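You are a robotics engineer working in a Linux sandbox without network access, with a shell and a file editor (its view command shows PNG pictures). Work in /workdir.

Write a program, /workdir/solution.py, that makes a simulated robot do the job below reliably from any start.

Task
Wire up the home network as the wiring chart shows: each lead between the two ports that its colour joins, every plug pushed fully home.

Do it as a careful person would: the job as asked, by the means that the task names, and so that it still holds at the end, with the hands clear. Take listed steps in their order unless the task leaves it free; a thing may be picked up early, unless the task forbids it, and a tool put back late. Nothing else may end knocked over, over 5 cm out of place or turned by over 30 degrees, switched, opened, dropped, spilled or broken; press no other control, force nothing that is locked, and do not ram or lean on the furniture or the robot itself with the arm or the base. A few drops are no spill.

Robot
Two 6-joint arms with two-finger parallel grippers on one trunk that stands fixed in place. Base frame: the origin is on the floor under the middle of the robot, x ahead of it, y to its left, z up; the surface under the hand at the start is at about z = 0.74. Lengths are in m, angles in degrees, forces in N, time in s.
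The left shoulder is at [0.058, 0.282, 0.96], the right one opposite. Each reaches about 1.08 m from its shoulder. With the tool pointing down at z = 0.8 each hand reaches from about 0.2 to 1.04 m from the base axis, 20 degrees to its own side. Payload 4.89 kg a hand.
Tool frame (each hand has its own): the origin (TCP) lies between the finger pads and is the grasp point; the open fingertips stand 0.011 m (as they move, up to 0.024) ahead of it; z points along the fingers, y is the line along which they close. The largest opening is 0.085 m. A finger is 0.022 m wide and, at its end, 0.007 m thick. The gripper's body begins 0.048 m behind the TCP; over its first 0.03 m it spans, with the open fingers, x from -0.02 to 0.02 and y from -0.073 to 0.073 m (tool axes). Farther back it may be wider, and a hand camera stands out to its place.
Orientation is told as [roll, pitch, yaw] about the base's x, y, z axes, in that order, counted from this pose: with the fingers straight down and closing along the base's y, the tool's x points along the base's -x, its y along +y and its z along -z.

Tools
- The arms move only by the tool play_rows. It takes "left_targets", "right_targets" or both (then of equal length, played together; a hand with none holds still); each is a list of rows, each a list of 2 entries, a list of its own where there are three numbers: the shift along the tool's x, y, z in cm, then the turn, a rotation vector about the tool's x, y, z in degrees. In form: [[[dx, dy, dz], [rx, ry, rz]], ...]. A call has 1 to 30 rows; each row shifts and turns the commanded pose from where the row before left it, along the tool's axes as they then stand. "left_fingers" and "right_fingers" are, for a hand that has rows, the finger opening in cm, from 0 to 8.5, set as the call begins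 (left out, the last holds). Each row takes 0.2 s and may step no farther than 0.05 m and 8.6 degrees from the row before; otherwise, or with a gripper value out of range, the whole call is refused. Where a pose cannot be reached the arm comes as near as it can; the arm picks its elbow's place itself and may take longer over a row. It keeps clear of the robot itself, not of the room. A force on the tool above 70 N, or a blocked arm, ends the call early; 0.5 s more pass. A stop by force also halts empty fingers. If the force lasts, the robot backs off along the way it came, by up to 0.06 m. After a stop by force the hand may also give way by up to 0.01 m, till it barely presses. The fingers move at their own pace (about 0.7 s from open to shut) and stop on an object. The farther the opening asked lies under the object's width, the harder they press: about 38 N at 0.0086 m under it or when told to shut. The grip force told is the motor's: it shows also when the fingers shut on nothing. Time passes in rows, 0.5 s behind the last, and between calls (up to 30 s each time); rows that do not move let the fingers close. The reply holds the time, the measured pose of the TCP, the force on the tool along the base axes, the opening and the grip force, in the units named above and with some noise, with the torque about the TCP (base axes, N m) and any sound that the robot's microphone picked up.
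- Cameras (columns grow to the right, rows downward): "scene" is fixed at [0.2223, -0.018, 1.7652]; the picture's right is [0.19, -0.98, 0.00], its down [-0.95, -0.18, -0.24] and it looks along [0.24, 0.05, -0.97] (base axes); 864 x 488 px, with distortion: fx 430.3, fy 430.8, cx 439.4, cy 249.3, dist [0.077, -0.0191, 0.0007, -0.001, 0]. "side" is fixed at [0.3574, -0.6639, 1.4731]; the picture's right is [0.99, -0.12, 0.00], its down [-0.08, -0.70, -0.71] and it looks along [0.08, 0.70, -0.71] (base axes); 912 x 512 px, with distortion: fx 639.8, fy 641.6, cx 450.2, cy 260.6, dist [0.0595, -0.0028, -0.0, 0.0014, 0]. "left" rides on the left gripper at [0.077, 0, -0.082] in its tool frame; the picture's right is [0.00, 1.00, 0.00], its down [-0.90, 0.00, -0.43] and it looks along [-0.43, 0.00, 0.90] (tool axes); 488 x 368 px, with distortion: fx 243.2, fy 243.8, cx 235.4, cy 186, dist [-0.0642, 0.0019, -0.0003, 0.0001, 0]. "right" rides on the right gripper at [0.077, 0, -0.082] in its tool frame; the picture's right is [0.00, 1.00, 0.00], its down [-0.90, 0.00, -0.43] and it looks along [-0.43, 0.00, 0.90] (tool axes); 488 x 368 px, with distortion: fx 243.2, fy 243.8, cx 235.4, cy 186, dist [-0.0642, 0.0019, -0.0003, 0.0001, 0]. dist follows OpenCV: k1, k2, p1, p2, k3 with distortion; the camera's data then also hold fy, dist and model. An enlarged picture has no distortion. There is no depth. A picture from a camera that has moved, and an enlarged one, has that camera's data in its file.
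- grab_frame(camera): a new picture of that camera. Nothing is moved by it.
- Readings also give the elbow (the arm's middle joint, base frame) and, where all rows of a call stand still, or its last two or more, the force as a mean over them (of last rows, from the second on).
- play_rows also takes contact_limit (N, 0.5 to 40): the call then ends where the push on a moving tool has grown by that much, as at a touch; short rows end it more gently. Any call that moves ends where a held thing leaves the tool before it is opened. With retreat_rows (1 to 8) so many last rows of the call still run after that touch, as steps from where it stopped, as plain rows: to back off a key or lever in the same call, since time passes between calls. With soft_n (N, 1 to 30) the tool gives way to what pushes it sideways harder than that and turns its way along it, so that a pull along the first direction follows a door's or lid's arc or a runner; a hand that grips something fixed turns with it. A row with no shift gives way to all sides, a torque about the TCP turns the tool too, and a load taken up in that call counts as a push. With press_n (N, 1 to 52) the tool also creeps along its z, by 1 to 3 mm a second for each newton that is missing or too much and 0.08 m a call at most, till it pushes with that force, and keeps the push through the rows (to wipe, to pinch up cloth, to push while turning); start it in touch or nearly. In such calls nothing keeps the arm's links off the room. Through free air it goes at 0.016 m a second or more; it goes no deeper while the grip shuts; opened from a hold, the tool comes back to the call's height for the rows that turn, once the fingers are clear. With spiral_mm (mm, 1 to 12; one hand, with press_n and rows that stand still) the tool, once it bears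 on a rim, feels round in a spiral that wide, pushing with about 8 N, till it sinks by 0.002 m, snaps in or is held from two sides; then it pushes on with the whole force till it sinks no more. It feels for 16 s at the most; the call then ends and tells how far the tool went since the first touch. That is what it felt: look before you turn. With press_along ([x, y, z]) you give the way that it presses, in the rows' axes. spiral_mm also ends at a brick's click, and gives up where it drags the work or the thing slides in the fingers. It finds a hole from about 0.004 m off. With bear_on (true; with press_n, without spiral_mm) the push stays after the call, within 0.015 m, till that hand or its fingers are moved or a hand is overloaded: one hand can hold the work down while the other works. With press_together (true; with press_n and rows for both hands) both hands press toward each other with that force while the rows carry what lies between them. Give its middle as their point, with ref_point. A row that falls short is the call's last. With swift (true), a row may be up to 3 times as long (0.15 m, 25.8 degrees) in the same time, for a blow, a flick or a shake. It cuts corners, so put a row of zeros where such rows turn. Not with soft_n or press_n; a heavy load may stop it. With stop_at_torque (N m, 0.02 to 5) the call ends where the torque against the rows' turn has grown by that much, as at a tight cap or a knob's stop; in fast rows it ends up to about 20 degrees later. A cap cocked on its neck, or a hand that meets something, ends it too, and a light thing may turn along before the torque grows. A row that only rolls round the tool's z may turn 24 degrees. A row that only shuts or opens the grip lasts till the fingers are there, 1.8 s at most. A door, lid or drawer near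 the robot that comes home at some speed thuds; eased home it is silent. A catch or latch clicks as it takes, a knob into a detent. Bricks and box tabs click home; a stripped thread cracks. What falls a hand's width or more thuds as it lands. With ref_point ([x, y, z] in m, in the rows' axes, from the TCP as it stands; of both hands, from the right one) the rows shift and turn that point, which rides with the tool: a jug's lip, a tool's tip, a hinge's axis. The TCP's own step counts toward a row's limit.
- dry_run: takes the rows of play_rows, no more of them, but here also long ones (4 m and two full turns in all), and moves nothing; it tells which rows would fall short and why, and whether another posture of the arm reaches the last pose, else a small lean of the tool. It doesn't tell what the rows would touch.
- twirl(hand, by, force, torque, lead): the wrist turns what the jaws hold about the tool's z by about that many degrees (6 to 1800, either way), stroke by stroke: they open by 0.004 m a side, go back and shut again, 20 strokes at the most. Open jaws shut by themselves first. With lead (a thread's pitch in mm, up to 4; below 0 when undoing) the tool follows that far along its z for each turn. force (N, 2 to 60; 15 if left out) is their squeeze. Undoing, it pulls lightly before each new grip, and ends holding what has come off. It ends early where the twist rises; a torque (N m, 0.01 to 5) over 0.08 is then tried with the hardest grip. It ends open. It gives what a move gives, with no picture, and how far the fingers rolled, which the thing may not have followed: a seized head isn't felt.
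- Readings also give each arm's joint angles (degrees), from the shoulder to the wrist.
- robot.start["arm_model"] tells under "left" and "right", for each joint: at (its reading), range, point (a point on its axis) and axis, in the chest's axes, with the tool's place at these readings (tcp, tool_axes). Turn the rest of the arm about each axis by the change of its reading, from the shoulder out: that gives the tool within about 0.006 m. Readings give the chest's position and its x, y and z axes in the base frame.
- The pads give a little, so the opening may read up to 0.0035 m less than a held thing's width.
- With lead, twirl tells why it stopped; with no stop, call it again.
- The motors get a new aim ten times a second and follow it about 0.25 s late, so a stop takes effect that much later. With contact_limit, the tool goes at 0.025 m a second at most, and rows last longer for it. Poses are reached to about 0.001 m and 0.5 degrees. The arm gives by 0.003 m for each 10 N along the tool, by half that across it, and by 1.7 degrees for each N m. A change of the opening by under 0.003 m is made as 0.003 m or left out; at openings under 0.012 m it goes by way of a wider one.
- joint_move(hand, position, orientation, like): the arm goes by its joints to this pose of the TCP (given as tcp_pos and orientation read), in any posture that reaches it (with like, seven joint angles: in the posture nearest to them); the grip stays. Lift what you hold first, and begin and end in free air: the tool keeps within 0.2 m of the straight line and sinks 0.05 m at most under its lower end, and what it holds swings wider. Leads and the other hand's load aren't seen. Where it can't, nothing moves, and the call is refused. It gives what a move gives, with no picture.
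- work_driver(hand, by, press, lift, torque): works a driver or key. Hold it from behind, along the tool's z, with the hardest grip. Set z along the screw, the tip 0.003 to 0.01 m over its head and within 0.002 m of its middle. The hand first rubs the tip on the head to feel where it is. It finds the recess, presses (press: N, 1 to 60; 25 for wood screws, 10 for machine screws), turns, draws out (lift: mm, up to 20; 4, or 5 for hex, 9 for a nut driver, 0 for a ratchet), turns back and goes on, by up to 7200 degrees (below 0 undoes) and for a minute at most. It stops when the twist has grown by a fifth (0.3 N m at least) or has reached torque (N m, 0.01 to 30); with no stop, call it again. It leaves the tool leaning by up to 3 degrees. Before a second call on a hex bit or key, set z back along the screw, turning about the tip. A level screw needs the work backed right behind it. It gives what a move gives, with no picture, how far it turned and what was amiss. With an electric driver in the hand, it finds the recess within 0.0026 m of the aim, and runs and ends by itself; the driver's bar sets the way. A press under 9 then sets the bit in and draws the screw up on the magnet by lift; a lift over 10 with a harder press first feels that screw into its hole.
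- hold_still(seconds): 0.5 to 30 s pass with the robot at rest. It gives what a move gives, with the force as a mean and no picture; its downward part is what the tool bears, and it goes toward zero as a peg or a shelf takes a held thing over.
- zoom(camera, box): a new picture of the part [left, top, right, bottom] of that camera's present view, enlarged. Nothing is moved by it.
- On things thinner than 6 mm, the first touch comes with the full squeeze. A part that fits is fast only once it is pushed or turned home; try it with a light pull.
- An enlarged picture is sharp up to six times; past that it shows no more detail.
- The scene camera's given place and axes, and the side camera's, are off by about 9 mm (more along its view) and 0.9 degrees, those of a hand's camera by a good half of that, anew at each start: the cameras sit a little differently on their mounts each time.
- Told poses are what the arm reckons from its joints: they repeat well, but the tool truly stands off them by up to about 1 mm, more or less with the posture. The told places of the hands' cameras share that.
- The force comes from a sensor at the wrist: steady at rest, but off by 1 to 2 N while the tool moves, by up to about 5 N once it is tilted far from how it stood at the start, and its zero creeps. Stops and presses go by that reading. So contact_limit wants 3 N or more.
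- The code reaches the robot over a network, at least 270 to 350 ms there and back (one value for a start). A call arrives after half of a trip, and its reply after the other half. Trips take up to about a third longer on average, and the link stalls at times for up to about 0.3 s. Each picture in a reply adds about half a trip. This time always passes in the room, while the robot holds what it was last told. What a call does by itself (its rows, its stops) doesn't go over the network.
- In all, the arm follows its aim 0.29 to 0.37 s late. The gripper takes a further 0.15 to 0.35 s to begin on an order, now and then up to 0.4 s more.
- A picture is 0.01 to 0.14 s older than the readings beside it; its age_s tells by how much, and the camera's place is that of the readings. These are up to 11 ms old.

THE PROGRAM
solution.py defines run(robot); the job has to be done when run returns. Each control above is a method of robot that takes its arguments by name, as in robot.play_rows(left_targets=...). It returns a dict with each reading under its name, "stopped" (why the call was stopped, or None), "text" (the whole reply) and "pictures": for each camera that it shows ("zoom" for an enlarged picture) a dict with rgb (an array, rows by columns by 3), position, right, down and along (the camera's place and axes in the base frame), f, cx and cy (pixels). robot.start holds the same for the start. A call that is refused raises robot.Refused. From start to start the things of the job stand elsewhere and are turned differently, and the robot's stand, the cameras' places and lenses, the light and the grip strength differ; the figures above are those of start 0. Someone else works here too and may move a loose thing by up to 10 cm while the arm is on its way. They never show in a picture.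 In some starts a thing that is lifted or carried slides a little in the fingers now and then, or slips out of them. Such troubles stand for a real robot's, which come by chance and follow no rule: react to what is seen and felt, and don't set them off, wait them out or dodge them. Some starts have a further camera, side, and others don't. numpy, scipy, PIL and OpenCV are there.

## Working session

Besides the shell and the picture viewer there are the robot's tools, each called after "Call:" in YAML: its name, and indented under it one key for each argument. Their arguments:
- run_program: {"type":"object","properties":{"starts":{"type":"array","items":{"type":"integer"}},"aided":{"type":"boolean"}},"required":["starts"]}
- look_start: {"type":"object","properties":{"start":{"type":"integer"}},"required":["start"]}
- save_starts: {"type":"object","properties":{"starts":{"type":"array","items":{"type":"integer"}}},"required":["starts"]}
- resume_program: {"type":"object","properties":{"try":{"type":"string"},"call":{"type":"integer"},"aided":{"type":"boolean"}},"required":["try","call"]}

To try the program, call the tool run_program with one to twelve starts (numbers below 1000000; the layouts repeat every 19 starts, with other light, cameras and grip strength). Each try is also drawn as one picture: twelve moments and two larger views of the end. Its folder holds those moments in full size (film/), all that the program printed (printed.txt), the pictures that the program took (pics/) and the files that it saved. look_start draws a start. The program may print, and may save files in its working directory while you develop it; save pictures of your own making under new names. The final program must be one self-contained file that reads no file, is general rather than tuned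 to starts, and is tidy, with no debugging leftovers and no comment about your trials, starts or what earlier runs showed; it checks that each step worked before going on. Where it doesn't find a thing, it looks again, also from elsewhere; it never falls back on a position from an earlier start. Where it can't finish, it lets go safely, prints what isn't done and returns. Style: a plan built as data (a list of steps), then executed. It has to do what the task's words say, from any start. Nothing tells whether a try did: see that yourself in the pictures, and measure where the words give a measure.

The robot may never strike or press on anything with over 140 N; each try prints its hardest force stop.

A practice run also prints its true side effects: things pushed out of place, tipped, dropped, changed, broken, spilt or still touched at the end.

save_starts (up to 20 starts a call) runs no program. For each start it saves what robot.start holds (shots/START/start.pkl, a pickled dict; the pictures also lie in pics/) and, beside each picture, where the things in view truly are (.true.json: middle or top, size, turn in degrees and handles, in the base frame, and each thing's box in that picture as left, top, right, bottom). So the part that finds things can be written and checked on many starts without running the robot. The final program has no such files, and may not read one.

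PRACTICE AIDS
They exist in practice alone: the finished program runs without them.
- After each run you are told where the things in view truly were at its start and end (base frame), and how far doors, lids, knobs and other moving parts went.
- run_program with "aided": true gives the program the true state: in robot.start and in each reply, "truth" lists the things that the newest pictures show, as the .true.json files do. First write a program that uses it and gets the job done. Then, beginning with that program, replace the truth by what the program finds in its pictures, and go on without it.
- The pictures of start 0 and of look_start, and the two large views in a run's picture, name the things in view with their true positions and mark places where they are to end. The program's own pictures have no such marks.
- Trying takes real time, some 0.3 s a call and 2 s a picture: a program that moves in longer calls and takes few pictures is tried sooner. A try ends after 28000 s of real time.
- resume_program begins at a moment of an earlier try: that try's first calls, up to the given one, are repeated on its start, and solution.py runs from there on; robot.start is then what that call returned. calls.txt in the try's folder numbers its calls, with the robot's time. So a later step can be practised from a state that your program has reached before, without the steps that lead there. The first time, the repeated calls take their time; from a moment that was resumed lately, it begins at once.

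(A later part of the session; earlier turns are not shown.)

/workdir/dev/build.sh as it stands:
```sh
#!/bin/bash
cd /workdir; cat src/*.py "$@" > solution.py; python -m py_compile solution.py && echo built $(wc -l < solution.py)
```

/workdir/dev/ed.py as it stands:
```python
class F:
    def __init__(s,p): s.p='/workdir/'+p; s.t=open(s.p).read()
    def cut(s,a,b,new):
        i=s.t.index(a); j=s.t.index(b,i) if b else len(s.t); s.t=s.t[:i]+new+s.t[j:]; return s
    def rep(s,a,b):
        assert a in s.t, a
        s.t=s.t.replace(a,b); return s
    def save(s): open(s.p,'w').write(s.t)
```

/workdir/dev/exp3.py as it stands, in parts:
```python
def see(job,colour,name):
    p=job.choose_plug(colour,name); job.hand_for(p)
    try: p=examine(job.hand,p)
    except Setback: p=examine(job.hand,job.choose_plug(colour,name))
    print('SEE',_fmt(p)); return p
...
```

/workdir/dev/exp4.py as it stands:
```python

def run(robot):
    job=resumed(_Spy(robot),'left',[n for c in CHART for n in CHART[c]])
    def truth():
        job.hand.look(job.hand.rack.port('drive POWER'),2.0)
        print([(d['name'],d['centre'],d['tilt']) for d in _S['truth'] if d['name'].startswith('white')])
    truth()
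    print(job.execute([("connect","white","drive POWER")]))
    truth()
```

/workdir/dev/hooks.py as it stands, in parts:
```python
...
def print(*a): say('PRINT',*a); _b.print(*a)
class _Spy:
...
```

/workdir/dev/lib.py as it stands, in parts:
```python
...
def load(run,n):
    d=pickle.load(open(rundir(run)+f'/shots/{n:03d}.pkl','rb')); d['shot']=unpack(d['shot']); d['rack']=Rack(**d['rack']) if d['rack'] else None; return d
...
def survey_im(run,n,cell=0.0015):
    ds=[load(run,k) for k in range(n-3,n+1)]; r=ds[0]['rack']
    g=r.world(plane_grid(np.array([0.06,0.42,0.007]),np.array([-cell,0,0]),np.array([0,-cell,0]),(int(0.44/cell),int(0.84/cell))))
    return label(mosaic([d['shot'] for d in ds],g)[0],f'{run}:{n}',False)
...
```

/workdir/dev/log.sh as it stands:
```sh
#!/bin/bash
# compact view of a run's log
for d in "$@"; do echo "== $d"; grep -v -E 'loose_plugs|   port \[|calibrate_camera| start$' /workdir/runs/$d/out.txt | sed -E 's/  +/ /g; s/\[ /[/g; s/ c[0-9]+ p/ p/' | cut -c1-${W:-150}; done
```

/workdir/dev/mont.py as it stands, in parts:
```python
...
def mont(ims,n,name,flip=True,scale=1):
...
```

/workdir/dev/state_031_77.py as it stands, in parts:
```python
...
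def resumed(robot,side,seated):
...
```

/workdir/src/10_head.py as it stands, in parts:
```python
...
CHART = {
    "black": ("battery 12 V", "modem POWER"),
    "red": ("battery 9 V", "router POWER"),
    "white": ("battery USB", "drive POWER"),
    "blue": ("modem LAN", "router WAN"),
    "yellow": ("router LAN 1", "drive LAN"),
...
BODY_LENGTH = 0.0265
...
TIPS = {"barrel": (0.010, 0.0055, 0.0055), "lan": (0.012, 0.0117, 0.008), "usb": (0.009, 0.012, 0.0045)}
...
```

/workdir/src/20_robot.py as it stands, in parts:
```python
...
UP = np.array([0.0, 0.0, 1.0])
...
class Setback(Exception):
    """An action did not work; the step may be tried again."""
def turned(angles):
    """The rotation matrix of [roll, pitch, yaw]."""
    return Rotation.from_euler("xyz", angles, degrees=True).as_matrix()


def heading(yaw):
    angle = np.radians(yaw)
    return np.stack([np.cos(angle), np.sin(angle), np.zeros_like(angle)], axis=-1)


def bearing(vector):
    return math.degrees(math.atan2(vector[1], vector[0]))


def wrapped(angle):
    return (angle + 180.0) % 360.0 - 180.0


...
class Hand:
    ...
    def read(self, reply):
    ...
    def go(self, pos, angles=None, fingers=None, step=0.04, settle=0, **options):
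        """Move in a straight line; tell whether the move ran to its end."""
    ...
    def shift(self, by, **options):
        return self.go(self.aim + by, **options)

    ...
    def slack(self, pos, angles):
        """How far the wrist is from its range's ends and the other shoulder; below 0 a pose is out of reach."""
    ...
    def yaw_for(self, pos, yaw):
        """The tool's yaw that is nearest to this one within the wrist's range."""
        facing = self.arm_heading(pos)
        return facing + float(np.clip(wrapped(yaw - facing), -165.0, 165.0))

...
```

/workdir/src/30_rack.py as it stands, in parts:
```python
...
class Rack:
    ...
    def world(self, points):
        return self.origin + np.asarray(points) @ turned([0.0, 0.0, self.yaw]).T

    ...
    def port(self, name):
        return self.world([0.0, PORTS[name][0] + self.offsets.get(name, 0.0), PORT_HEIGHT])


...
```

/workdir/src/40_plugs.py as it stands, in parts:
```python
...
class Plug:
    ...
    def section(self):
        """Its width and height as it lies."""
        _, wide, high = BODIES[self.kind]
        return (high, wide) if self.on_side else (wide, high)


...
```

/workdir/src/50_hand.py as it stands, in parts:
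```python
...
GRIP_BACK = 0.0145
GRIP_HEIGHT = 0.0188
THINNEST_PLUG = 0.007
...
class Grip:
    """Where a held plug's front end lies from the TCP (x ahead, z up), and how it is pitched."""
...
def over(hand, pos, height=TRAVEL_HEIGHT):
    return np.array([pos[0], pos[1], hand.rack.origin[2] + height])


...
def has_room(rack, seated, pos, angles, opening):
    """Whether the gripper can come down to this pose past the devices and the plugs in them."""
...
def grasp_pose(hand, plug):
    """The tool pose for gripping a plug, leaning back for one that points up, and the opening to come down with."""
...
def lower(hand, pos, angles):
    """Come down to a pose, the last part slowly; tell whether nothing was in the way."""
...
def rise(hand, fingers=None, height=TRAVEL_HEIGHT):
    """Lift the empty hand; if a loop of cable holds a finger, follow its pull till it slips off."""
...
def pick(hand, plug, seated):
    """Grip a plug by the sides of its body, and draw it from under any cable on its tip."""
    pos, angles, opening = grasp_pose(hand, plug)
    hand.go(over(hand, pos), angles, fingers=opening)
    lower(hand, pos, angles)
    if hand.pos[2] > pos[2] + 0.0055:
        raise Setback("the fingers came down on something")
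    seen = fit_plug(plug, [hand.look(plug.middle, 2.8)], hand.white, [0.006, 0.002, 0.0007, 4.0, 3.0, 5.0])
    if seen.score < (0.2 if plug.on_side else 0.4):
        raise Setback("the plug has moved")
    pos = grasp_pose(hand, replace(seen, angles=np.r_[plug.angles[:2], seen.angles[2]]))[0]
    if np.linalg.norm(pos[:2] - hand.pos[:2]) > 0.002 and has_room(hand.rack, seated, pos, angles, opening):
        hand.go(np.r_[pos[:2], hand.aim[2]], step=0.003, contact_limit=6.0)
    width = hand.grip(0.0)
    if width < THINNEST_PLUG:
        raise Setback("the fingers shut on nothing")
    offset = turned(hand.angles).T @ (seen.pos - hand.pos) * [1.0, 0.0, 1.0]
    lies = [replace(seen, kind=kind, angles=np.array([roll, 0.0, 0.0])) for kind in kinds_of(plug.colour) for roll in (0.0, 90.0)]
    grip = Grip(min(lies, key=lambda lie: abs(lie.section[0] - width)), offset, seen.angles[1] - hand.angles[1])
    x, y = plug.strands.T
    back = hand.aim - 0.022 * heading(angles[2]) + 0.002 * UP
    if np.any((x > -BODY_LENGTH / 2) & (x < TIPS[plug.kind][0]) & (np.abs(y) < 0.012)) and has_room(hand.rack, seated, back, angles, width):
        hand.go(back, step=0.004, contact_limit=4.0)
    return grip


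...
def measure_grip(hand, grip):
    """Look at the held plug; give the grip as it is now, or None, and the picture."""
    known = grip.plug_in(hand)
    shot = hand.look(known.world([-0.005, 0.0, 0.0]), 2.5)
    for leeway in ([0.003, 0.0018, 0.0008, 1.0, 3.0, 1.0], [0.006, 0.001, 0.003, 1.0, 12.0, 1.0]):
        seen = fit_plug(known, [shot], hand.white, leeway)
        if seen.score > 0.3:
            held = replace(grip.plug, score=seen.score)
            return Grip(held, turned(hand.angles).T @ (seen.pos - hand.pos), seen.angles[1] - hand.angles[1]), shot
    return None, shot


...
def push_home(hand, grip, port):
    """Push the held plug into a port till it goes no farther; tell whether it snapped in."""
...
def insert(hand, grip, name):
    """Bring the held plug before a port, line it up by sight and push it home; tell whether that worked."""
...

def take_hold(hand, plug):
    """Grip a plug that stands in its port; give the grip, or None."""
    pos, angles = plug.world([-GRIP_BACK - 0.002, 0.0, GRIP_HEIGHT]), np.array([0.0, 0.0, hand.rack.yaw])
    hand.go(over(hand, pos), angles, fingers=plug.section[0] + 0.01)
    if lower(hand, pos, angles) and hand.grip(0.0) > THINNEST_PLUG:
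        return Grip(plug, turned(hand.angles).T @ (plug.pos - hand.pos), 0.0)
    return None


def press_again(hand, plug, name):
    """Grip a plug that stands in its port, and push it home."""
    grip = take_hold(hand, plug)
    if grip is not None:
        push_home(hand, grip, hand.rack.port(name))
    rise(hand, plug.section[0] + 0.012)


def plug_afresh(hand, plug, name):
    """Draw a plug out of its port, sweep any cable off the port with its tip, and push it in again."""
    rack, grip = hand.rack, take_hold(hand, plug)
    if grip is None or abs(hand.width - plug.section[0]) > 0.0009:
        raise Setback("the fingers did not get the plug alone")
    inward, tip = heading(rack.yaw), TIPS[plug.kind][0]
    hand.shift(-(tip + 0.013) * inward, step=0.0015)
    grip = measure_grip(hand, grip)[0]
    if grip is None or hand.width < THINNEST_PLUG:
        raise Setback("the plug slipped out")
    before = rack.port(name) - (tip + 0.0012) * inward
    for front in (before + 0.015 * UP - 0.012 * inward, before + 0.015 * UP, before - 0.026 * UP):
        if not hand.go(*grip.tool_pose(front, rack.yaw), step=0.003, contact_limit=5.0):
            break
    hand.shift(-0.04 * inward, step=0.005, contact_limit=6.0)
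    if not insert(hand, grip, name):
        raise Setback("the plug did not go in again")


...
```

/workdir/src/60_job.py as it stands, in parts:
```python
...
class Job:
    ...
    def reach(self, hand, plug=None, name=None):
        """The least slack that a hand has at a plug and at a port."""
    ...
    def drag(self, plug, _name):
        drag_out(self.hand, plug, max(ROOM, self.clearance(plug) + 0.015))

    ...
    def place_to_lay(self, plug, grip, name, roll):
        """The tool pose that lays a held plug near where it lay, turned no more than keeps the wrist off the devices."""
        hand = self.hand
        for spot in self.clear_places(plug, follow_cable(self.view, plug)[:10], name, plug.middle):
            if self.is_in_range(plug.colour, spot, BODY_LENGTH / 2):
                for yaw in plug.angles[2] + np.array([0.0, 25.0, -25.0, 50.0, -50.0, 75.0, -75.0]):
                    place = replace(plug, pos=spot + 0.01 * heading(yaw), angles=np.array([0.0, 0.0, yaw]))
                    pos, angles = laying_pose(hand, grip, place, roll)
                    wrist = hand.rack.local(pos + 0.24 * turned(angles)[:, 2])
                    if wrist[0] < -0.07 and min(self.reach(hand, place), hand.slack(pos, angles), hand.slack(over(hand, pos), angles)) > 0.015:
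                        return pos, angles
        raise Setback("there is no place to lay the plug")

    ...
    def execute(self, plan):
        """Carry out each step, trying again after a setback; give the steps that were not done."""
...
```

View /workdir/view/show.png

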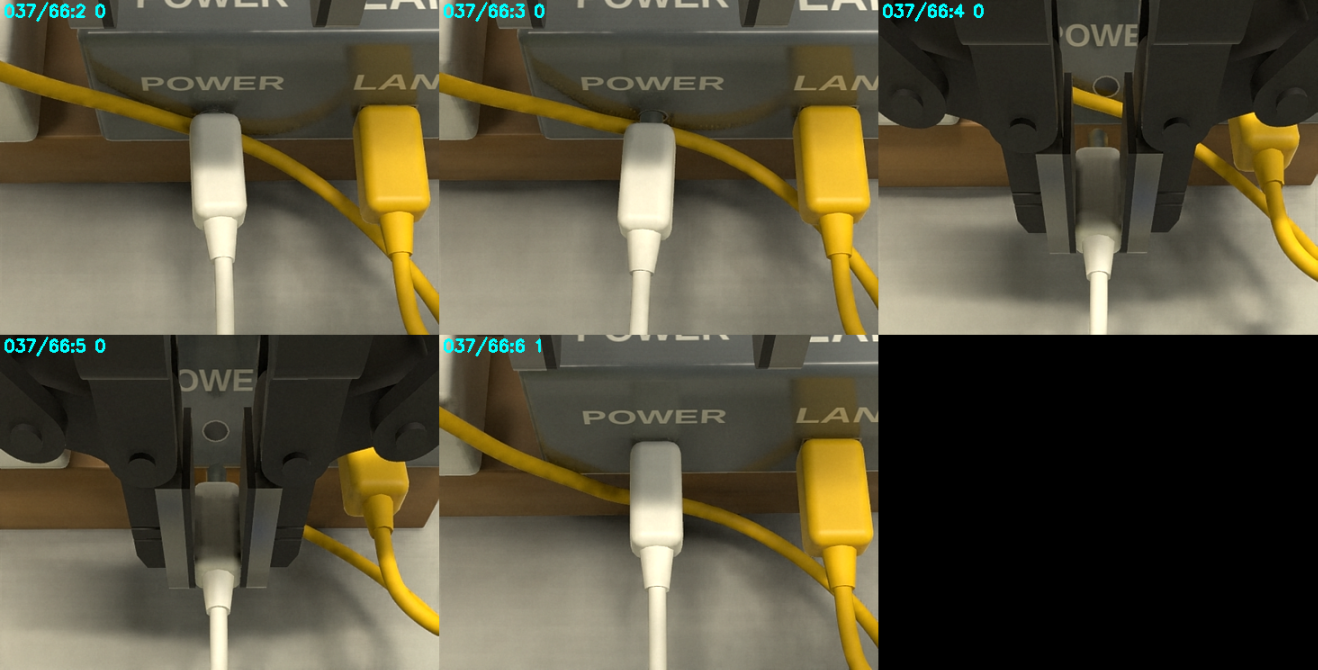

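```bash
cd /workdir; cat > /tmp/e3.py <<'EOF'
import sys; sys.path.insert(0,'dev')
from ed import F
f=F('src/50_hand.py')
f.cut('def take_hold(hand, plug):','    inward, tip = heading(rack.yaw), TIPS[plug.kind][0]\n    hand.shift(-(tip','''def take_hold(hand, plug):
    """Grip a plug that stands in its port; give the grip, or None."""
    pos, angles = plug.world([-GRIP_BACK - 0.002, 0.0, GRIP_HEIGHT]), np.array([0.0, 0.0, hand.rack.yaw])
    hand.go(over(hand, pos), angles, fingers=plug.section[0] + 0.01)
    if lower(hand, pos, angles) and hand.grip(0.0) > THINNEST_PLUG:
        return Grip(plug, turned(hand.angles).T @ (plug.pos - hand.pos), 0.0)
    return None


def leave_hold(hand, plug):
    """Let go of a plug that stands in its port, and back off the device before rising."""
    hand.grip(plug.section[0] + 0.012)
    hand.shift(-0.005 * heading(hand.rack.yaw))
    rise(hand)


def press_again(hand, plug, name):
    """Grip a plug that stands in its port, and push it home."""
    grip = take_hold(hand, plug)
    if grip is not None:
        push_home(hand, grip, hand.rack.port(name))
    leave_hold(hand, plug)


def plug_afresh(hand, plug, name):
    """Draw a plug out of its port, sweep any cable off the port with its tip, and push it in again."""
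    rack, grip = hand.rack, take_hold(hand, plug)
    if grip is None or abs(hand.width - plug.section[0]) > 0.0009:
        leave_hold(hand, plug)
        raise Setback("the fingers did not get the plug alone")
''')
f.rep('''        return Grip(held, turned''','''        return Grip(held, turned''')
f.rep('''    if np.any((x > -BODY_LENGTH / 2) & (x < TIPS[plug.kind][0]) & (np.abs(y) < 0.012)) and has_room(hand.rack, seated, back, angles, width):
''','''    covered = np.any((x > -BODY_LENGTH / 2) & (x < TIPS[plug.kind][0]) & (np.abs(y) < 0.012))
    if covered and has_room(hand.rack, seated, back, angles, width):
''')
f.save()
f=F('src/60_job.py')
f.rep('''                    if wrist[0] < -0.07 and min(self.reach(hand, place), hand.slack(pos, angles), hand.slack(over(hand, pos), angles)) > 0.015:
''','''                    slack = min(self.reach(hand, place), hand.slack(pos, angles), hand.slack(over(hand, pos), angles))
                    if wrist[0] < -0.07 and slack > 0.015:
''')
f.save()
EOF
python /tmp/e3.py; dev/build.sh dev/hooks.py dev/state_031_66.py dev/exp4.py; awk '{ if (length($0)>140) print FILENAME": "FNR": "length($0) }' src/*.py
```

```text
built 1741
src/50_hand.py: 301: 144
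```

Call:
resume_program:
  try: "031_start66"
  call: 528
  aided: true

```text
start 66: the program ran to its end; ended at 1361 s after 50 calls; force stops 0; side effects: none; picture: runs/038_start66/film.png
truly, at the start (base frame, m): black lead middle [0.499, 0.079, 0.742]; black plug middle [0.418, 0.195, 0.746], turned 27.0 degrees; black plug middle [0.454, 0.213, 0.746], turned 27.0 degrees; red lead middle [0.468, -0.078, 0.743]; red plug middle [0.444, -0.217, 0.746], turned 178.0 degrees; red plug middle [0.484, -0.219, 0.746], turned 178.0 degrees; white lead middle [0.374, -0.009, 0.742]; white plug middle [0.297, 0.11, 0.745], turned 25.0 degrees; white plug middle [0.333, 0.127, 0.746], turned 25.0 degrees; blue lead middle [0.445, -0.162, 0.767]; blue plug middle [0.461, -0.293, 0.746], turned -165.0 degrees; blue plug middle [0.5, -0.283, 0.746], turned -166.0 degrees; yellow lead middle [0.596, 0.089, 0.788]; yellow plug middle [0.531, 0.192, 0.746], turned 23.0 degrees; yellow plug middle [0.568, 0.207, 0.746], turned 23.0 degrees; wiring chart middle [0.834, -0.038, 0.948], turned -91.0 degrees
truly, at the end (base frame, m): black lead middle [0.471, 0.154, 0.761]; black plug middle [0.595, 0.1, 0.786], turned -90.0 degrees; red lead middle [0.473, 0.013, 0.761]; red plug middle [0.595, 0.055, 0.786], turned -90.0 degrees; red plug middle [0.595, -0.065, 0.786], turned -90.0 degrees; white lead middle [0.519, -0.14, 0.779]; white plug middle [0.594, 0.009, 0.786], turned -89.0 degrees; white plug middle [0.594, -0.27, 0.787], turned -90.0 degrees; blue lead middle [0.498, 0.032, 0.78]; blue plug middle [0.596, 0.183, 0.786], turned -90.0 degrees; blue plug middle [0.596, -0.107, 0.786], turned -92.0 degrees; yellow lead middle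 [0.589, -0.212, 0.788]; yellow plug middle [0.596, -0.152, 0.786], turned -89.0 degrees; yellow plug middle [0.596, -0.312, 0.786], turned -90.0 degrees; main board middle [0.523, -0.475, 0.769], turned -90.0 degrees; spacer middle [0.348, -0.391, 0.746], turned 90.0 degrees
[('white plug', [0.594, 0.01, 0.786], 90), ('white plug', [0.593, -0.271, 0.787], 86)]
[]
[('white plug', [0.594, 0.009, 0.786], 90), ('white plug', [0.594, -0.27, 0.787], 87)]
```

```bash
cd /workdir; W=190 dev/log.sh 038_start66 | head -30
cat > dev/exp5.py <<'EOF'

def run(robot):
    job=resumed(_Spy(robot),'left',['router LAN 1'])
    print(job.execute([("connect","yellow","drive LAN")]),sorted(job.seated))
LIMIT=1500
EOF
dev/build.sh dev/hooks.py dev/state_031_77.py dev/exp5.py
```

```text
== 038_start66
[0 p1] PRINT [('white plug', [0.594, 0.01, 0.786], 90), ('white plug', [0.593, -0.271, 0.787], 86)]
[1263 p2] plug_in_port right white drive POWER -> <white barrel [593.8 -270.5 785.3] [0.1 0.1 1.7] s0.66> gap 0.8
[1288 p2] push dy,dz [0.3 0. ] [0.1 0.6] gap:force 0.8:1 0.8:14 0.8:26 -0.2:34 -0.7:44 -1.6:48 -1.7:48 -1.7:55 -1.8:64 -1.5:8
[1296 p2] press_again right drive POWER -> None 
[1297 p3] plug_in_port right white drive POWER -> <white barrel [593.8 -270.6 785.3] [0.1 0. 1.2] s0.66> gap 0.7
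[1312 p3] heard pop
[1312 p4] measure_grip right -> (<grip [16.9 0.1 -18.06] p-0.2 roll0> ) s0.62 moved [-0.3 0.5 0.1] [0. -0.2 0.1] err [0.8 -0.5 -1.7] yaw 0.1 tilt 87
[1334 p5] measure_grip right -> (<grip [17.43 0.19 -17.86] p-0.7 roll0> ) s0.51 moved [0.5 0.1 0.2] [0. -0.5 -0. ] err [1.5 0.5 -1.7] yaw -0.0 tilt 86
[1352 p5] push dy,dz [-0.6 0. ] [0.1 0.2] gap:force 11.6:1 7.3:2 5.3:6 3.5:15 2.7:22 -0.0:25 -1.2:33 -1.4:2
[1358 p5] insert right drive POWER -> True 
[1358 p5] plug_afresh right drive POWER -> None 
[1359 p6] plug_in_port right white drive POWER -> <white barrel [595.3 -270. 785.3] [0. -0. -0.] s0.94> gap -0.8
[1359 p6] PRINT []
[1359 p7] PRINT [('white plug', [0.594, 0.009, 0.786], 90), ('white plug', [0.594, -0.27, 0.787], 87)]
built 1737
```

Call:
resume_program:
  try: "031_start77"
  call: 132

```text
start 77: the program ran to its end; ended at 827 s after 197 calls; force stops 0; side effects: none; picture: runs/039_start77/film.png
truly, at the start (base frame, m): black lead middle [0.48, 0.158, 0.743]; black plug middle [0.463, 0.298, 0.746], turned 4.0 degrees; black plug middle [0.504, 0.297, 0.746], turned -2.0 degrees; red lead middle [0.312, -0.026, 0.742]; red plug middle [0.339, -0.165, 0.746], turned -161.0 degrees; red plug middle [0.377, -0.151, 0.746], turned -161.0 degrees; white lead middle [0.353, 0.173, 0.742]; white plug middle [0.382, 0.311, 0.745], turned -20.0 degrees; white plug middle [0.419, 0.298, 0.746], turned -20.0 degrees; blue lead middle [0.494, -0.091, 0.742]; blue plug middle [0.49, -0.235, 0.746], turned -173.0 degrees; blue plug middle [0.529, -0.23, 0.746], turned -173.0 degrees; yellow lead middle [0.53, 0.161, 0.744]; yellow plug middle [0.606, 0.284, 0.746], turned -37.0 degrees; yellow plug middle [0.639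, 0.251, 0.746], turned -43.0 degrees; main board middle [0.573, -0.425, 0.769], turned -90.0 degrees
truly, at the end (base frame, m): black lead middle [0.447, 0.108, 0.743]; black plug middle [0.462, 0.248, 0.746], turned -12.0 degrees; black plug middle [0.482, 0.242, 0.746], turned -8.0 degrees; red lead middle [0.312, -0.026, 0.742]; red plug middle [0.339, -0.165, 0.746], turned -161.0 degrees; red plug middle [0.377, -0.151, 0.746], turned -161.0 degrees; white lead middle [0.353, 0.173, 0.742]; white plug middle [0.382, 0.311, 0.745], turned -20.0 degrees; white plug middle [0.419, 0.298, 0.746], turned -20.0 degrees; blue lead middle [0.494, -0.114, 0.742]; blue plug middle [0.496, -0.265, 0.746], turned -177.0 degrees; blue plug middle [0.532, -0.24, 0.746], turned 178.0 degrees; yellow lead middle [0.499, -0.04, 0.755]; yellow plug middle [0.646, -0.101, 0.786], turned -92.0 degrees; yellow plug middle [0.569, -0.051, 0.75], turned -169.0 degrees; spacer middle [0.398, -0.341, 0.746], turned 90.0 degrees
connect yellow, drive LAN: the plug is not in yet
connect yellow, drive LAN: the plug is not in yet
connect yellow, drive LAN: the plug is not in yet
connect yellow, drive LAN: the plug is not in yet
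connect yellow, drive LAN: the plug is not in yet
connect yellow, drive LAN: the plug is not in yet
connect yellow, drive LAN: the plug is not in yet
connect yellow, drive LAN: the plug is not in yet
[('connect', 'yellow', 'drive LAN')] ['router LAN 1']
```

```bash
cd /workdir; W=175 dev/log.sh 039_start77 | head -60; python - <<'EOF'
exec(open('/workdir/dev/lib.py').read())
run='039/77'; ims=[]; by=[]
for n in range(1,140):
    try: d=load(run,n)
    except FileNotFoundError: break
    by.append((n,d['by']))
last=[n for (n,b),(m,c) in zip(by,by[1:]+[(0,'')]) if b=='survey' and c!=b]
for n in last: ims.append(cv2.resize(np.clip(survey_im(run,n)*1.3,0,255).astype('u1'),(400,210)))
mont(ims,4,'/workdir/view/show.png',False)
EOF
```

```text
== 039_start77
[316 p6] examine right -> <yellow lan [568.7 228.2 747.8] [87.2 -0. 92.8] s0.87> no truth
[330 p7] pick right -> <grip [15.31 -0. -18.93] p-0.3 roll90> w 0.0127 z 26.6 s0.78 no truth
[344 p7] rebend right [0.523 0.224 0.772] 92.7800 -> None 
[365 p7] put_down right [0.523 0.224 0.772] [-55. 0.306 92.78 ] -> None 
[386 p13] examine right -> <yellow lan [610.4 218.7 747.8] [88.5 0. 87.9] s0.85> no truth
[386 p13] moves ['drag', 'tug']
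[399 p13] stop at [613.6 217.9 778.8] [0. 0.3 1.1] w 0.0
[413 p13] slide right [0.613 0.219 0.779] [0. 0. 0.056] [-0.047 -0. -0. ] -> None 
[433 p19] examine right -> <yellow lan [569.9 216. 747.8] [88.6 -0. 103.4] s0.85> no truth
[446 p20] pick right -> <grip [13.77 -0. -17.85] p-0.5 roll90> w 0.0132 z 25.6 s0.75 no truth
[464 p20] rebend right [0.432 0.175 0.772] 28.4071 -> None 
[486 p20] put_down right [0.432 0.175 0.772] [55. 0.528 28.407] -> None 
[505 p26] examine right -> <yellow lan [418.6 198.9 747.8] [65.8 0. 44.1] s0.81> no truth
[505 p26] moves ['part']
[515 p26] stop at [418.9 198.3 782.3] [-0.3 0.1 0.1] w 0.0
[529 p26] slide right [0.419 0.199 0.779] [0. 0. 44.121] [0.022 0.045 0. ] -> None 
[549 p32] examine right -> <yellow lan [421.3 203.6 746.8] [-10.2 -0. 45.3] s0.75> no truth
[562 p33] pick right -> <grip [14.36 0. -18.67] p-0.0 roll90> w 0.0132 z 25.3 s0.61 no truth
[577 p33] rebend right [0.494 0.208 0.772] 45.3130 -> None 
[598 p33] put_down right [0.494 0.208 0.772] [-55. 0.013 45.313] -> None 
[618 p39] examine right -> <yellow lan [520.8 204.9 746.8] [-16.7 -0. 15.8] s0.74> no truth
[618 p39] moves ['tug', 'fetch']
[634 p40] cable width 0.0032 z 24.9
[648 p40] tug right yellow <hold [488. 110.] away -80 len 0.123> [0.491 -0.012 0.782] [0. 0. 82.305] -> None 
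[667 p46] examine right -> <yellow lan [551.1 91.6 746.8] [-11.2 -0. 9.1] s0.46> no truth
[667 p46] moves ['tug', 'fetch']
[684 p47] cable width 0.0027 z 24.2
[697 p47] tug right yellow <hold [508. 66.] away -94 len 0.058> [0.475 -0.018 0.782] [0. 0. 54.975] -> None 
[716 p53] examine right -> <yellow lan [603.9 -28.2 746.8] [-15.8 -0. -45.7] s0.79> no truth
[716 p53] moves ['drag', 'tug']
[727 p53] stop at [607. -27.3 783.2] [-0.4 -0.3 1.2] w 0.0
[738 p53] slide right [0.607 -0.028 0.777] [0. 0. 0.056] [-0.04 -0. -0. ] -> None 
[757 p59] examine right -> <yellow lan [600.6 -27.6 747.8] [62.7 -0. -51.3] s0.81> no truth
[757 p59] moves ['drag', 'tug']
[768 p59] stop at [603.6 -27.4 783.1] [-0.6 -0.1 1.2] w 0.0
[780 p59] slide right [0.604 -0.028 0.779] [0. 0. 0.056] [-0.037 -0. -0. ] -> None 
[798 p65] examine right -> <yellow lan [598.4 -26.6 746.8] [-15.2 -0. -52.1] s0.73> no truth
[798 p65] moves ['drag', 'tug']
[814 p66] cable width 0.0032 z 25.5
[827 p66] tug right yellow <hold [556. -1.] away -150 len 0.058> [0.471 0.004 0.782] [0. 0. -13.376] -> None 
[827 p66] PRINT connect yellow, drive LAN: the plug is not in yet
[827 p66] PRINT connect yellow, drive LAN: the plug is not in yet
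[827 p66] PRINT connect yellow, drive LAN: the plug is not in yet
[827 p66] PRINT connect yellow, drive LAN: the plug is not in yet
[827 p66] PRINT connect yellow, drive LAN: the plug is not in yet
[827 p66] PRINT connect yellow, drive LAN: the plug is not in yet
[827 p66] PRINT connect yellow, drive LAN: the plug is not in yet
[827 p66] PRINT connect yellow, drive LAN: the plug is not in yet
[827 p66] PRINT [('connect', 'yellow', 'drive LAN')] ['router LAN 1']
```

View /workdir/view/show.png

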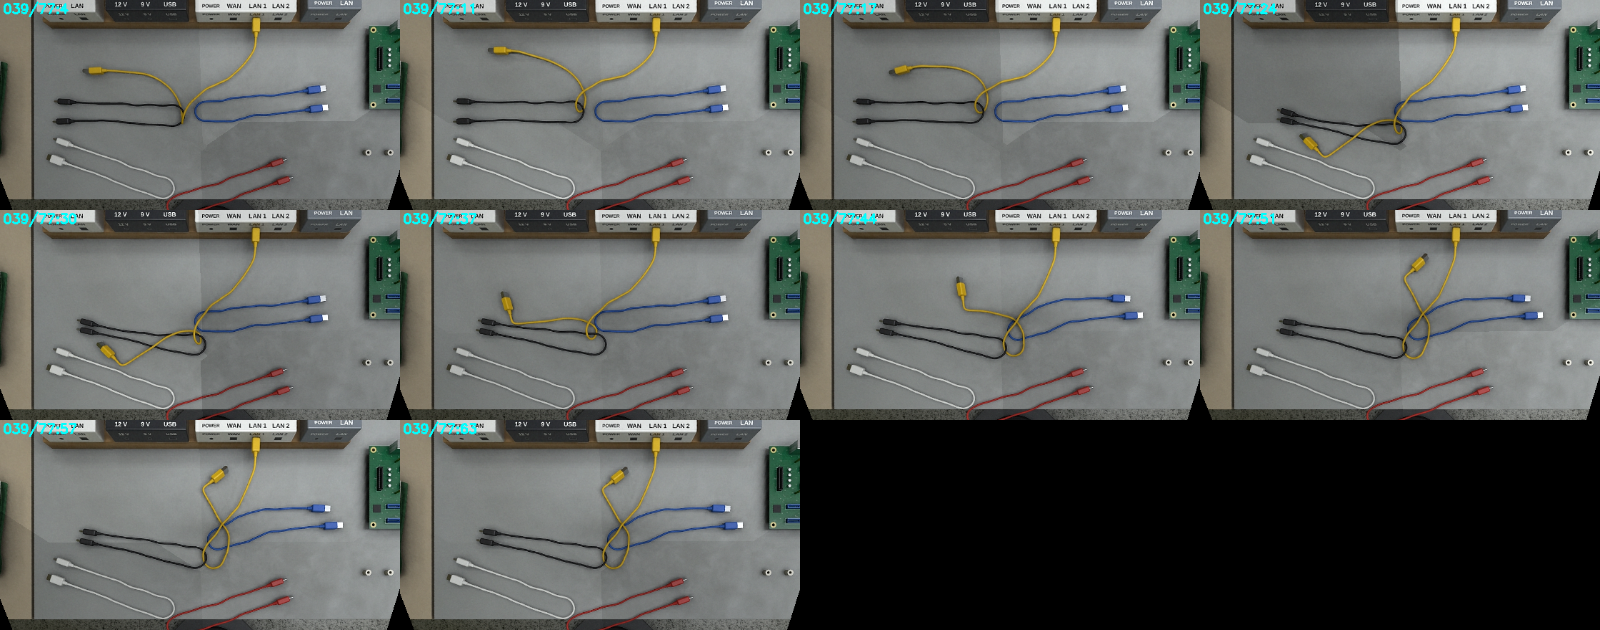

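```bash
cd /workdir; cat >> dev/exp3.py <<'EOF'
def swing_trial(job,colour,name,flip=1.0,n=3,air=55.0,counter=0.0):
    for k in range(n+1):
        p=see(job,colour,name); hand=job.hand
        if not has_room(hand.rack,job.seated,*grasp_pose(hand,p)):
            job.drag(p,name); p=see(job,colour,name)
        grip=pick(hand,p,job.seated)
        print('WIDTH',hand.width,grip.plug.on_side)
        if not grip.plug.on_side or k==n: return
        turn=wrapped(hand.rack.yaw-p.angles[2])
        if k: turn=-80.0*math.copysign(1,last)
        last=turn; s=math.copysign(1,turn)*flip
        q=replace(p,angles=p.angles+[0,0,turn])
        pos,angles=job.place_to_lay(q,grip,name,55.0*s)
        print('place',pos,angles)
        hand.go(over(hand,hand.aim),step=0.02,contact_limit=6.0)
        ok=hand.go(over(hand,pos),[air*s,0.0,angles[2]],step=0.02,contact_limit=12.0)
        hand.go(over(hand,pos,0.08),angles,step=0.02,contact_limit=12.0)
        lower(hand,pos,angles)
        hand.grip(hand.width+0.012)
        rise(hand); hand.go(hand.aim,angles*UP)
EOF
cat > dev/exp3a.py <<'EOF'

def run(robot):
    swing_trial(resumed(_Spy(robot),'left',['router LAN 1']),'yellow','drive LAN')
EOF
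dev/build.sh dev/hooks.py dev/state_031_77.py dev/exp3.py dev/exp3a.py
```

```text
built 1851
```

Call:
resume_program:
  try: "031_start77"
  call: 132

```text
start 77: the program ran to its end; ended at 505 s after 84 calls; force stops 0; side effects: net yellow lead b is still touched; picture: runs/040_start77/film.png
truly, at the start (base frame, m): black lead middle [0.48, 0.158, 0.743]; black plug middle [0.463, 0.298, 0.746], turned 4.0 degrees; black plug middle [0.504, 0.297, 0.746], turned -2.0 degrees; red lead middle [0.312, -0.026, 0.742]; red plug middle [0.339, -0.165, 0.746], turned -161.0 degrees; red plug middle [0.377, -0.151, 0.746], turned -161.0 degrees; white lead middle [0.353, 0.173, 0.742]; white plug middle [0.382, 0.311, 0.745], turned -20.0 degrees; white plug middle [0.419, 0.298, 0.746], turned -20.0 degrees; blue lead middle [0.494, -0.091, 0.742]; blue plug middle [0.49, -0.235, 0.746], turned -173.0 degrees; blue plug middle [0.529, -0.23, 0.746], turned -173.0 degrees; yellow lead middle [0.53, 0.161, 0.744]; yellow plug middle [0.606, 0.284, 0.746], turned -37.0 degrees; yellow plug middle [0.639, 0.251, 0.746], turned -43.0 degrees; main board middle [0.573, -0.425, 0.769], turned -90.0 degrees
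truly, at the end (base frame, m): black lead middle [0.479, 0.156, 0.743]; black plug middle [0.463, 0.298, 0.746], turned 2.0 degrees; black plug middle [0.504, 0.294, 0.746], turned -2.0 degrees; red lead middle [0.312, -0.026, 0.742]; red plug middle [0.339, -0.165, 0.746], turned -161.0 degrees; red plug middle [0.377, -0.151, 0.746], turned -161.0 degrees; white lead middle [0.353, 0.173, 0.742]; white plug middle [0.382, 0.311, 0.745], turned -20.0 degrees; white plug middle [0.419, 0.298, 0.746], turned -20.0 degrees; blue lead middle [0.492, -0.092, 0.742]; blue plug middle [0.49, -0.235, 0.746], turned -173.0 degrees; yellow lead middle [0.538, 0.023, 0.754]; yellow plug middle [0.646, -0.101, 0.786], turned -91.0 degrees; yellow plug middle [0.551, 0.191, 0.748], turned -7.0 degrees; folded white t-shirt middle [0.5, 0.505, 0.771], turned -89.0 degrees; folded green t-shirt middle [0.503, 0.51, 0.75], turned -91.0 degrees
SEE <yellow lan [568.6 228.4 747.8] [88.8 -0.  92.5] s0.87>
WIDTH 0.0127 True
place [0.5227 0.2566 0.772 ] [-55.       0.129   50.0556]
SEE <yellow lan [582.  241.7 747.8] [88.7 -0.  89.4] s0.89>
WIDTH 0.0132 True
place [0.5374 0.1636 0.7722] [ 55.       0.3688 204.6575]
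SEE <yellow lan [546.4 216.  747.8] [ 88.4  -0.  117. ] s0.89>
WIDTH 0.0132 True
place [0.515  0.1905 0.7722] [-55.       0.3837  36.9895]
SEE <yellow lan [549.9 189.6 746.8] [14.1 -0.  82.9] s0.83>
WIDTH 0.0149 False
```

```bash
cd /workdir; cat >> dev/exp3.py <<'EOF'
def stretch_trial(job,colour,name,n=2):
    for k in range(n+1):
        p=see(job,colour,name); hand=job.hand; rack=hand.rack
        if not has_room(rack,job.seated,*grasp_pose(hand,p)):
            job.drag(p,name); p=see(job,colour,name)
        grip=pick(hand,p,job.seated)
        print('WIDTH',hand.width,grip.plug.on_side)
        if not grip.plug.on_side or k==n: return
        anchor=rack.port(next(iter(job.seated.intersection(CHART[colour]))))-0.04*heading(rack.yaw)
        way=bearing(p.middle-anchor); s=math.copysign(1,wrapped(rack.yaw-way))*(-1)**k
        pos,angles=job.place_to_lay(replace(p,angles=np.array([0,0,way])),grip,name,55.0*s)
        way=bearing(pos-anchor); d=np.linalg.norm((pos-anchor)[:2])
        for dist,pitch in ((0.3,30.0),(0.3,15.0),(0.25,30.0),(0.35,15.0),(0.3,0.0),(0.22,0.0)):
            top=anchor+dist*heading(way)+math.sqrt(0.55**2-dist**2)*UP; a=[0.0,pitch,hand.yaw_for(top,way)]
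            low=anchor+0.78*(top-anchor)
            if min(hand.slack(top,a),hand.slack(low,a))>0.01: break
        print('place',pos,angles,'top',top,a,hand.slack(top,a))
        hand.go(over(hand,hand.aim),step=0.02,contact_limit=6.0)
        ok=hand.go(low,a,step=0.02,contact_limit=7.0)
        if ok: hand.go(top,step=0.002,contact_limit=3.0)
        print('length',np.linalg.norm(hand.pos-anchor),hand.force,hand.stopped)
        hand.go(over(hand,pos,0.1),angles,step=0.02,contact_limit=12.0)
        lower(hand,pos,angles)
        hand.grip(hand.width+0.012)
        rise(hand); hand.go(hand.aim,angles*UP)
EOF
cat > dev/exp3a.py <<'EOF'

def run(robot):
    stretch_trial(resumed(_Spy(robot),'left',['router LAN 1']),'yellow','drive LAN')
EOF
cat > dev/exp3b.py <<'EOF'

def run(robot):
    stretch_trial(resumed(_Spy(robot),'left',['router LAN 1','drive LAN','router WAN','modem LAN','drive POWER']),'white','battery USB')
EOF
dev/build.sh dev/hooks.py dev/state_031_77.py dev/exp3.py dev/exp3a.py
```

```text
built 1876
```

Call:
resume_program:
  try: "031_start77"
  call: 132

```text
start 77: the program ran to its end; ended at 427 s after 39 calls; force stops 0; side effects: net yellow lead b is still touched; picture: runs/041_start77/film.png
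truly, at the start (base frame, m): black lead middle [0.48, 0.158, 0.743]; black plug middle [0.463, 0.298, 0.746], turned 4.0 degrees; black plug middle [0.504, 0.297, 0.746], turned -2.0 degrees; red lead middle [0.312, -0.026, 0.742]; red plug middle [0.339, -0.165, 0.746], turned -161.0 degrees; red plug middle [0.377, -0.151, 0.746], turned -161.0 degrees; white lead middle [0.353, 0.173, 0.742]; white plug middle [0.382, 0.311, 0.745], turned -20.0 degrees; white plug middle [0.419, 0.298, 0.746], turned -20.0 degrees; blue lead middle [0.494, -0.091, 0.742]; blue plug middle [0.49, -0.235, 0.746], turned -173.0 degrees; blue plug middle [0.529, -0.23, 0.746], turned -173.0 degrees; yellow lead middle [0.53, 0.161, 0.744]; yellow plug middle [0.606, 0.284, 0.746], turned -37.0 degrees; yellow plug middle [0.639, 0.251, 0.746], turned -43.0 degrees; main board middle [0.573, -0.425, 0.769], turned -90.0 degrees
truly, at the end (base frame, m): black lead middle [0.572, 0.001, 0.761]; black plug middle [0.525, 0.125, 0.746], turned -126.0 degrees; black plug middle [0.539, 0.138, 0.746], turned -166.0 degrees; red lead middle [0.312, -0.026, 0.742]; red plug middle [0.339, -0.165, 0.746], turned -161.0 degrees; red plug middle [0.377, -0.151, 0.746], turned -161.0 degrees; white lead middle [0.353, 0.173, 0.742]; white plug middle [0.382, 0.311, 0.745], turned -20.0 degrees; white plug middle [0.419, 0.298, 0.746], turned -20.0 degrees; blue lead middle [0.494, -0.091, 0.742]; blue plug middle [0.49, -0.235, 0.746], turned -173.0 degrees; yellow lead middle [0.535, 0.042, 0.785]; yellow plug middle [0.646, -0.102, 0.786], turned -91.0 degrees; yellow plug middle [0.584, 0.226, 0.747], turned -157.0 degrees; folded white t-shirt middle [0.5, 0.505, 0.771], turned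 -89.0 degrees; folded green t-shirt middle [0.503, 0.51, 0.75], turned -91.0 degrees
SEE <yellow lan [568.6 228.4 747.8] [88.6 -0.  92.6] s0.87>
WIDTH 0.0127 True
place [0.5232 0.2232 0.772 ] [-55.       0.1241  98.5469] top [0.5564 0.1097 1.2904] [0.0, 0.0, 106.30524709591532] -0.049047842207540326
length 0.49996257836132935 [ 0.  -2.1 -3.5] stopped in row 9 (right hand): the force on the tool changed by as much as was asked; the commanded pose now lies on the row's line, as far along as the tool got
SEE <yellow lan [584.3 223.7 746.8] [ -1.5  -0.  113.9] s0.87>
WIDTH 0.0151 False
```

```bash
cd /workdir; dev/build.sh dev/hooks.py dev/state_022_45.py dev/exp3.py dev/exp3b.py
```

```text
built 1876
```

Call:
resume_program:
  try: "022_start45"
  call: 428

```text
start 45: the program ran to its end; ended at 1240 s after 39 calls; force stops 0; side effects: net white lead a is still touched; picture: runs/042_start45/film.png
truly, at the start (base frame, m): black lead middle [0.417, 0.106, 0.743]; black plug middle [0.434, 0.245, 0.746], turned -10.0 degrees; black plug middle [0.473, 0.236, 0.746], turned -11.0 degrees; red lead middle [0.315, -0.107, 0.742]; red plug middle [0.326, -0.248, 0.746], turned -167.0 degrees; red plug middle [0.365, -0.239, 0.746], turned -167.0 degrees; white lead middle [0.442, 0.073, 0.744]; white plug middle [0.349, 0.186, 0.745], turned 23.0 degrees; white plug middle [0.399, 0.203, 0.746], turned 39.0 degrees; blue lead middle [0.513, -0.153, 0.742]; blue plug middle [0.41, -0.254, 0.746], turned 143.0 degrees; blue plug middle [0.443, -0.277, 0.746], turned 143.0 degrees; yellow lead middle [0.577, 0.053, 0.742]; yellow plug middle [0.542, 0.189, 0.746], turned 5.0 degrees; yellow plug middle [0.582, 0.198, 0.746], turned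 5.0 degrees; wiring chart middle [0.841, 0.014, 0.948], turned -90.0 degrees
truly, at the end (base frame, m): black lead middle [0.513, -0.116, 0.776]; black plug middle [0.453, 0.008, 0.747], turned 18.0 degrees; black plug middle [0.489, 0.02, 0.748], turned 17.0 degrees; red lead middle [0.315, -0.107, 0.742]; red plug middle [0.326, -0.248, 0.746], turned -167.0 degrees; red plug middle [0.365, -0.239, 0.746], turned -167.0 degrees; white lead middle [0.423, -0.06, 0.767]; white plug middle [0.309, 0.106, 0.749], turned 114.0 degrees; white plug middle [0.594, -0.22, 0.787], turned -91.0 degrees; blue lead middle [0.53, 0.095, 0.762]; blue plug middle [0.596, 0.233, 0.786], turned 90.0 degrees; blue plug middle [0.596, -0.058, 0.786], turned -90.0 degrees; yellow lead middle [0.518, -0.147, 0.769]; yellow plug middle [0.596, -0.102, 0.786], turned -90.0 degrees; yellow plug middle [0.596, -0.262, 0.786], turned -90.0 degrees; folded white t-shirt middle [0.45, 0.505, 0.771], turned -89.0 degrees
SEE <white usb [292.8  61.3 748.2] [96.4  0.  14.2] s0.99>
WIDTH 0.0099 True
place [0.3282 0.0253 0.7701] [-55.      -0.0392 134.1065] top [ 0.3578 -0.0053  1.2466] [0.0, 30.0, 134.03980344057211] 0.04753144325027508
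length 0.498864641004629 [-0.5 -2.1 -2.9] stopped in row 9 (right hand): the force on the tool changed by as much as was asked; the commanded pose now lies on the row's line, as far along as the tool got
SEE <white usb [308.6 105.3 748.8] [ 2.8  0.1 24.3] s0.70>
WIDTH 0.0196 False
```

```bash
cd /workdir; cp dev/solution_031.py solution.py
```

```text
(no output)
```

```bash
cd /workdir && ls src dev && wc -l src/* solution.py && cmp solution.py dev/solution_031.py && echo same; cat dev/build.sh
```

```text
dev:
ba0.py
base.py
brief.py
build.sh
byname.py
cal0.npy
cand_rows.pkl
ed.py
ends.pkl
exp1.py
exp2.py
exp3.py
exp3a.py
exp3b.py
exp4.py
exp5.py
exp_common.py
exp_park.py
fake.py
gaps.py
hooks.py
lib.py
log.sh
misaim.py
mkres.py
mont.py
mos0.npy
plain.py
setup_only.py
show.py
solution_012.py
solution_031.py
stack.py
state_022_45.py
state_031_66.py
state_031_77.py
surv.py
t2.py
t_b.py
t_cal.py
t_cal2.py
t_cal3.py
t_cand.py
t_cand2.py
t_cand3.py
t_cand4.py
t_crowd.py
t_drift.py
t_ex.py
t_ex2.py
t_ex3.py
t_ex4.py
t_exam.py
t_fing.py
t_hand.py
t_inhand.py
t_order.py
t_order2.py
t_part.py
t_port.py
t_rack.py
t_table.py
t_tug.py
t_white.py

src:
10_head.py
20_robot.py
30_rack.py
40_plugs.py
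50_hand.py
60_job.py
    61 src/10_head.py
   202 src/20_robot.py
   149 src/30_rack.py
   257 src/40_plugs.py
   506 src/50_hand.py
   418 src/60_job.py
  1536 solution.py
  3129 total
same
#!/bin/bash
cd /workdir; cat src/*.py "$@" > solution.py; python -m py_compile solution.py && echo built $(wc -l < solution.py)
```

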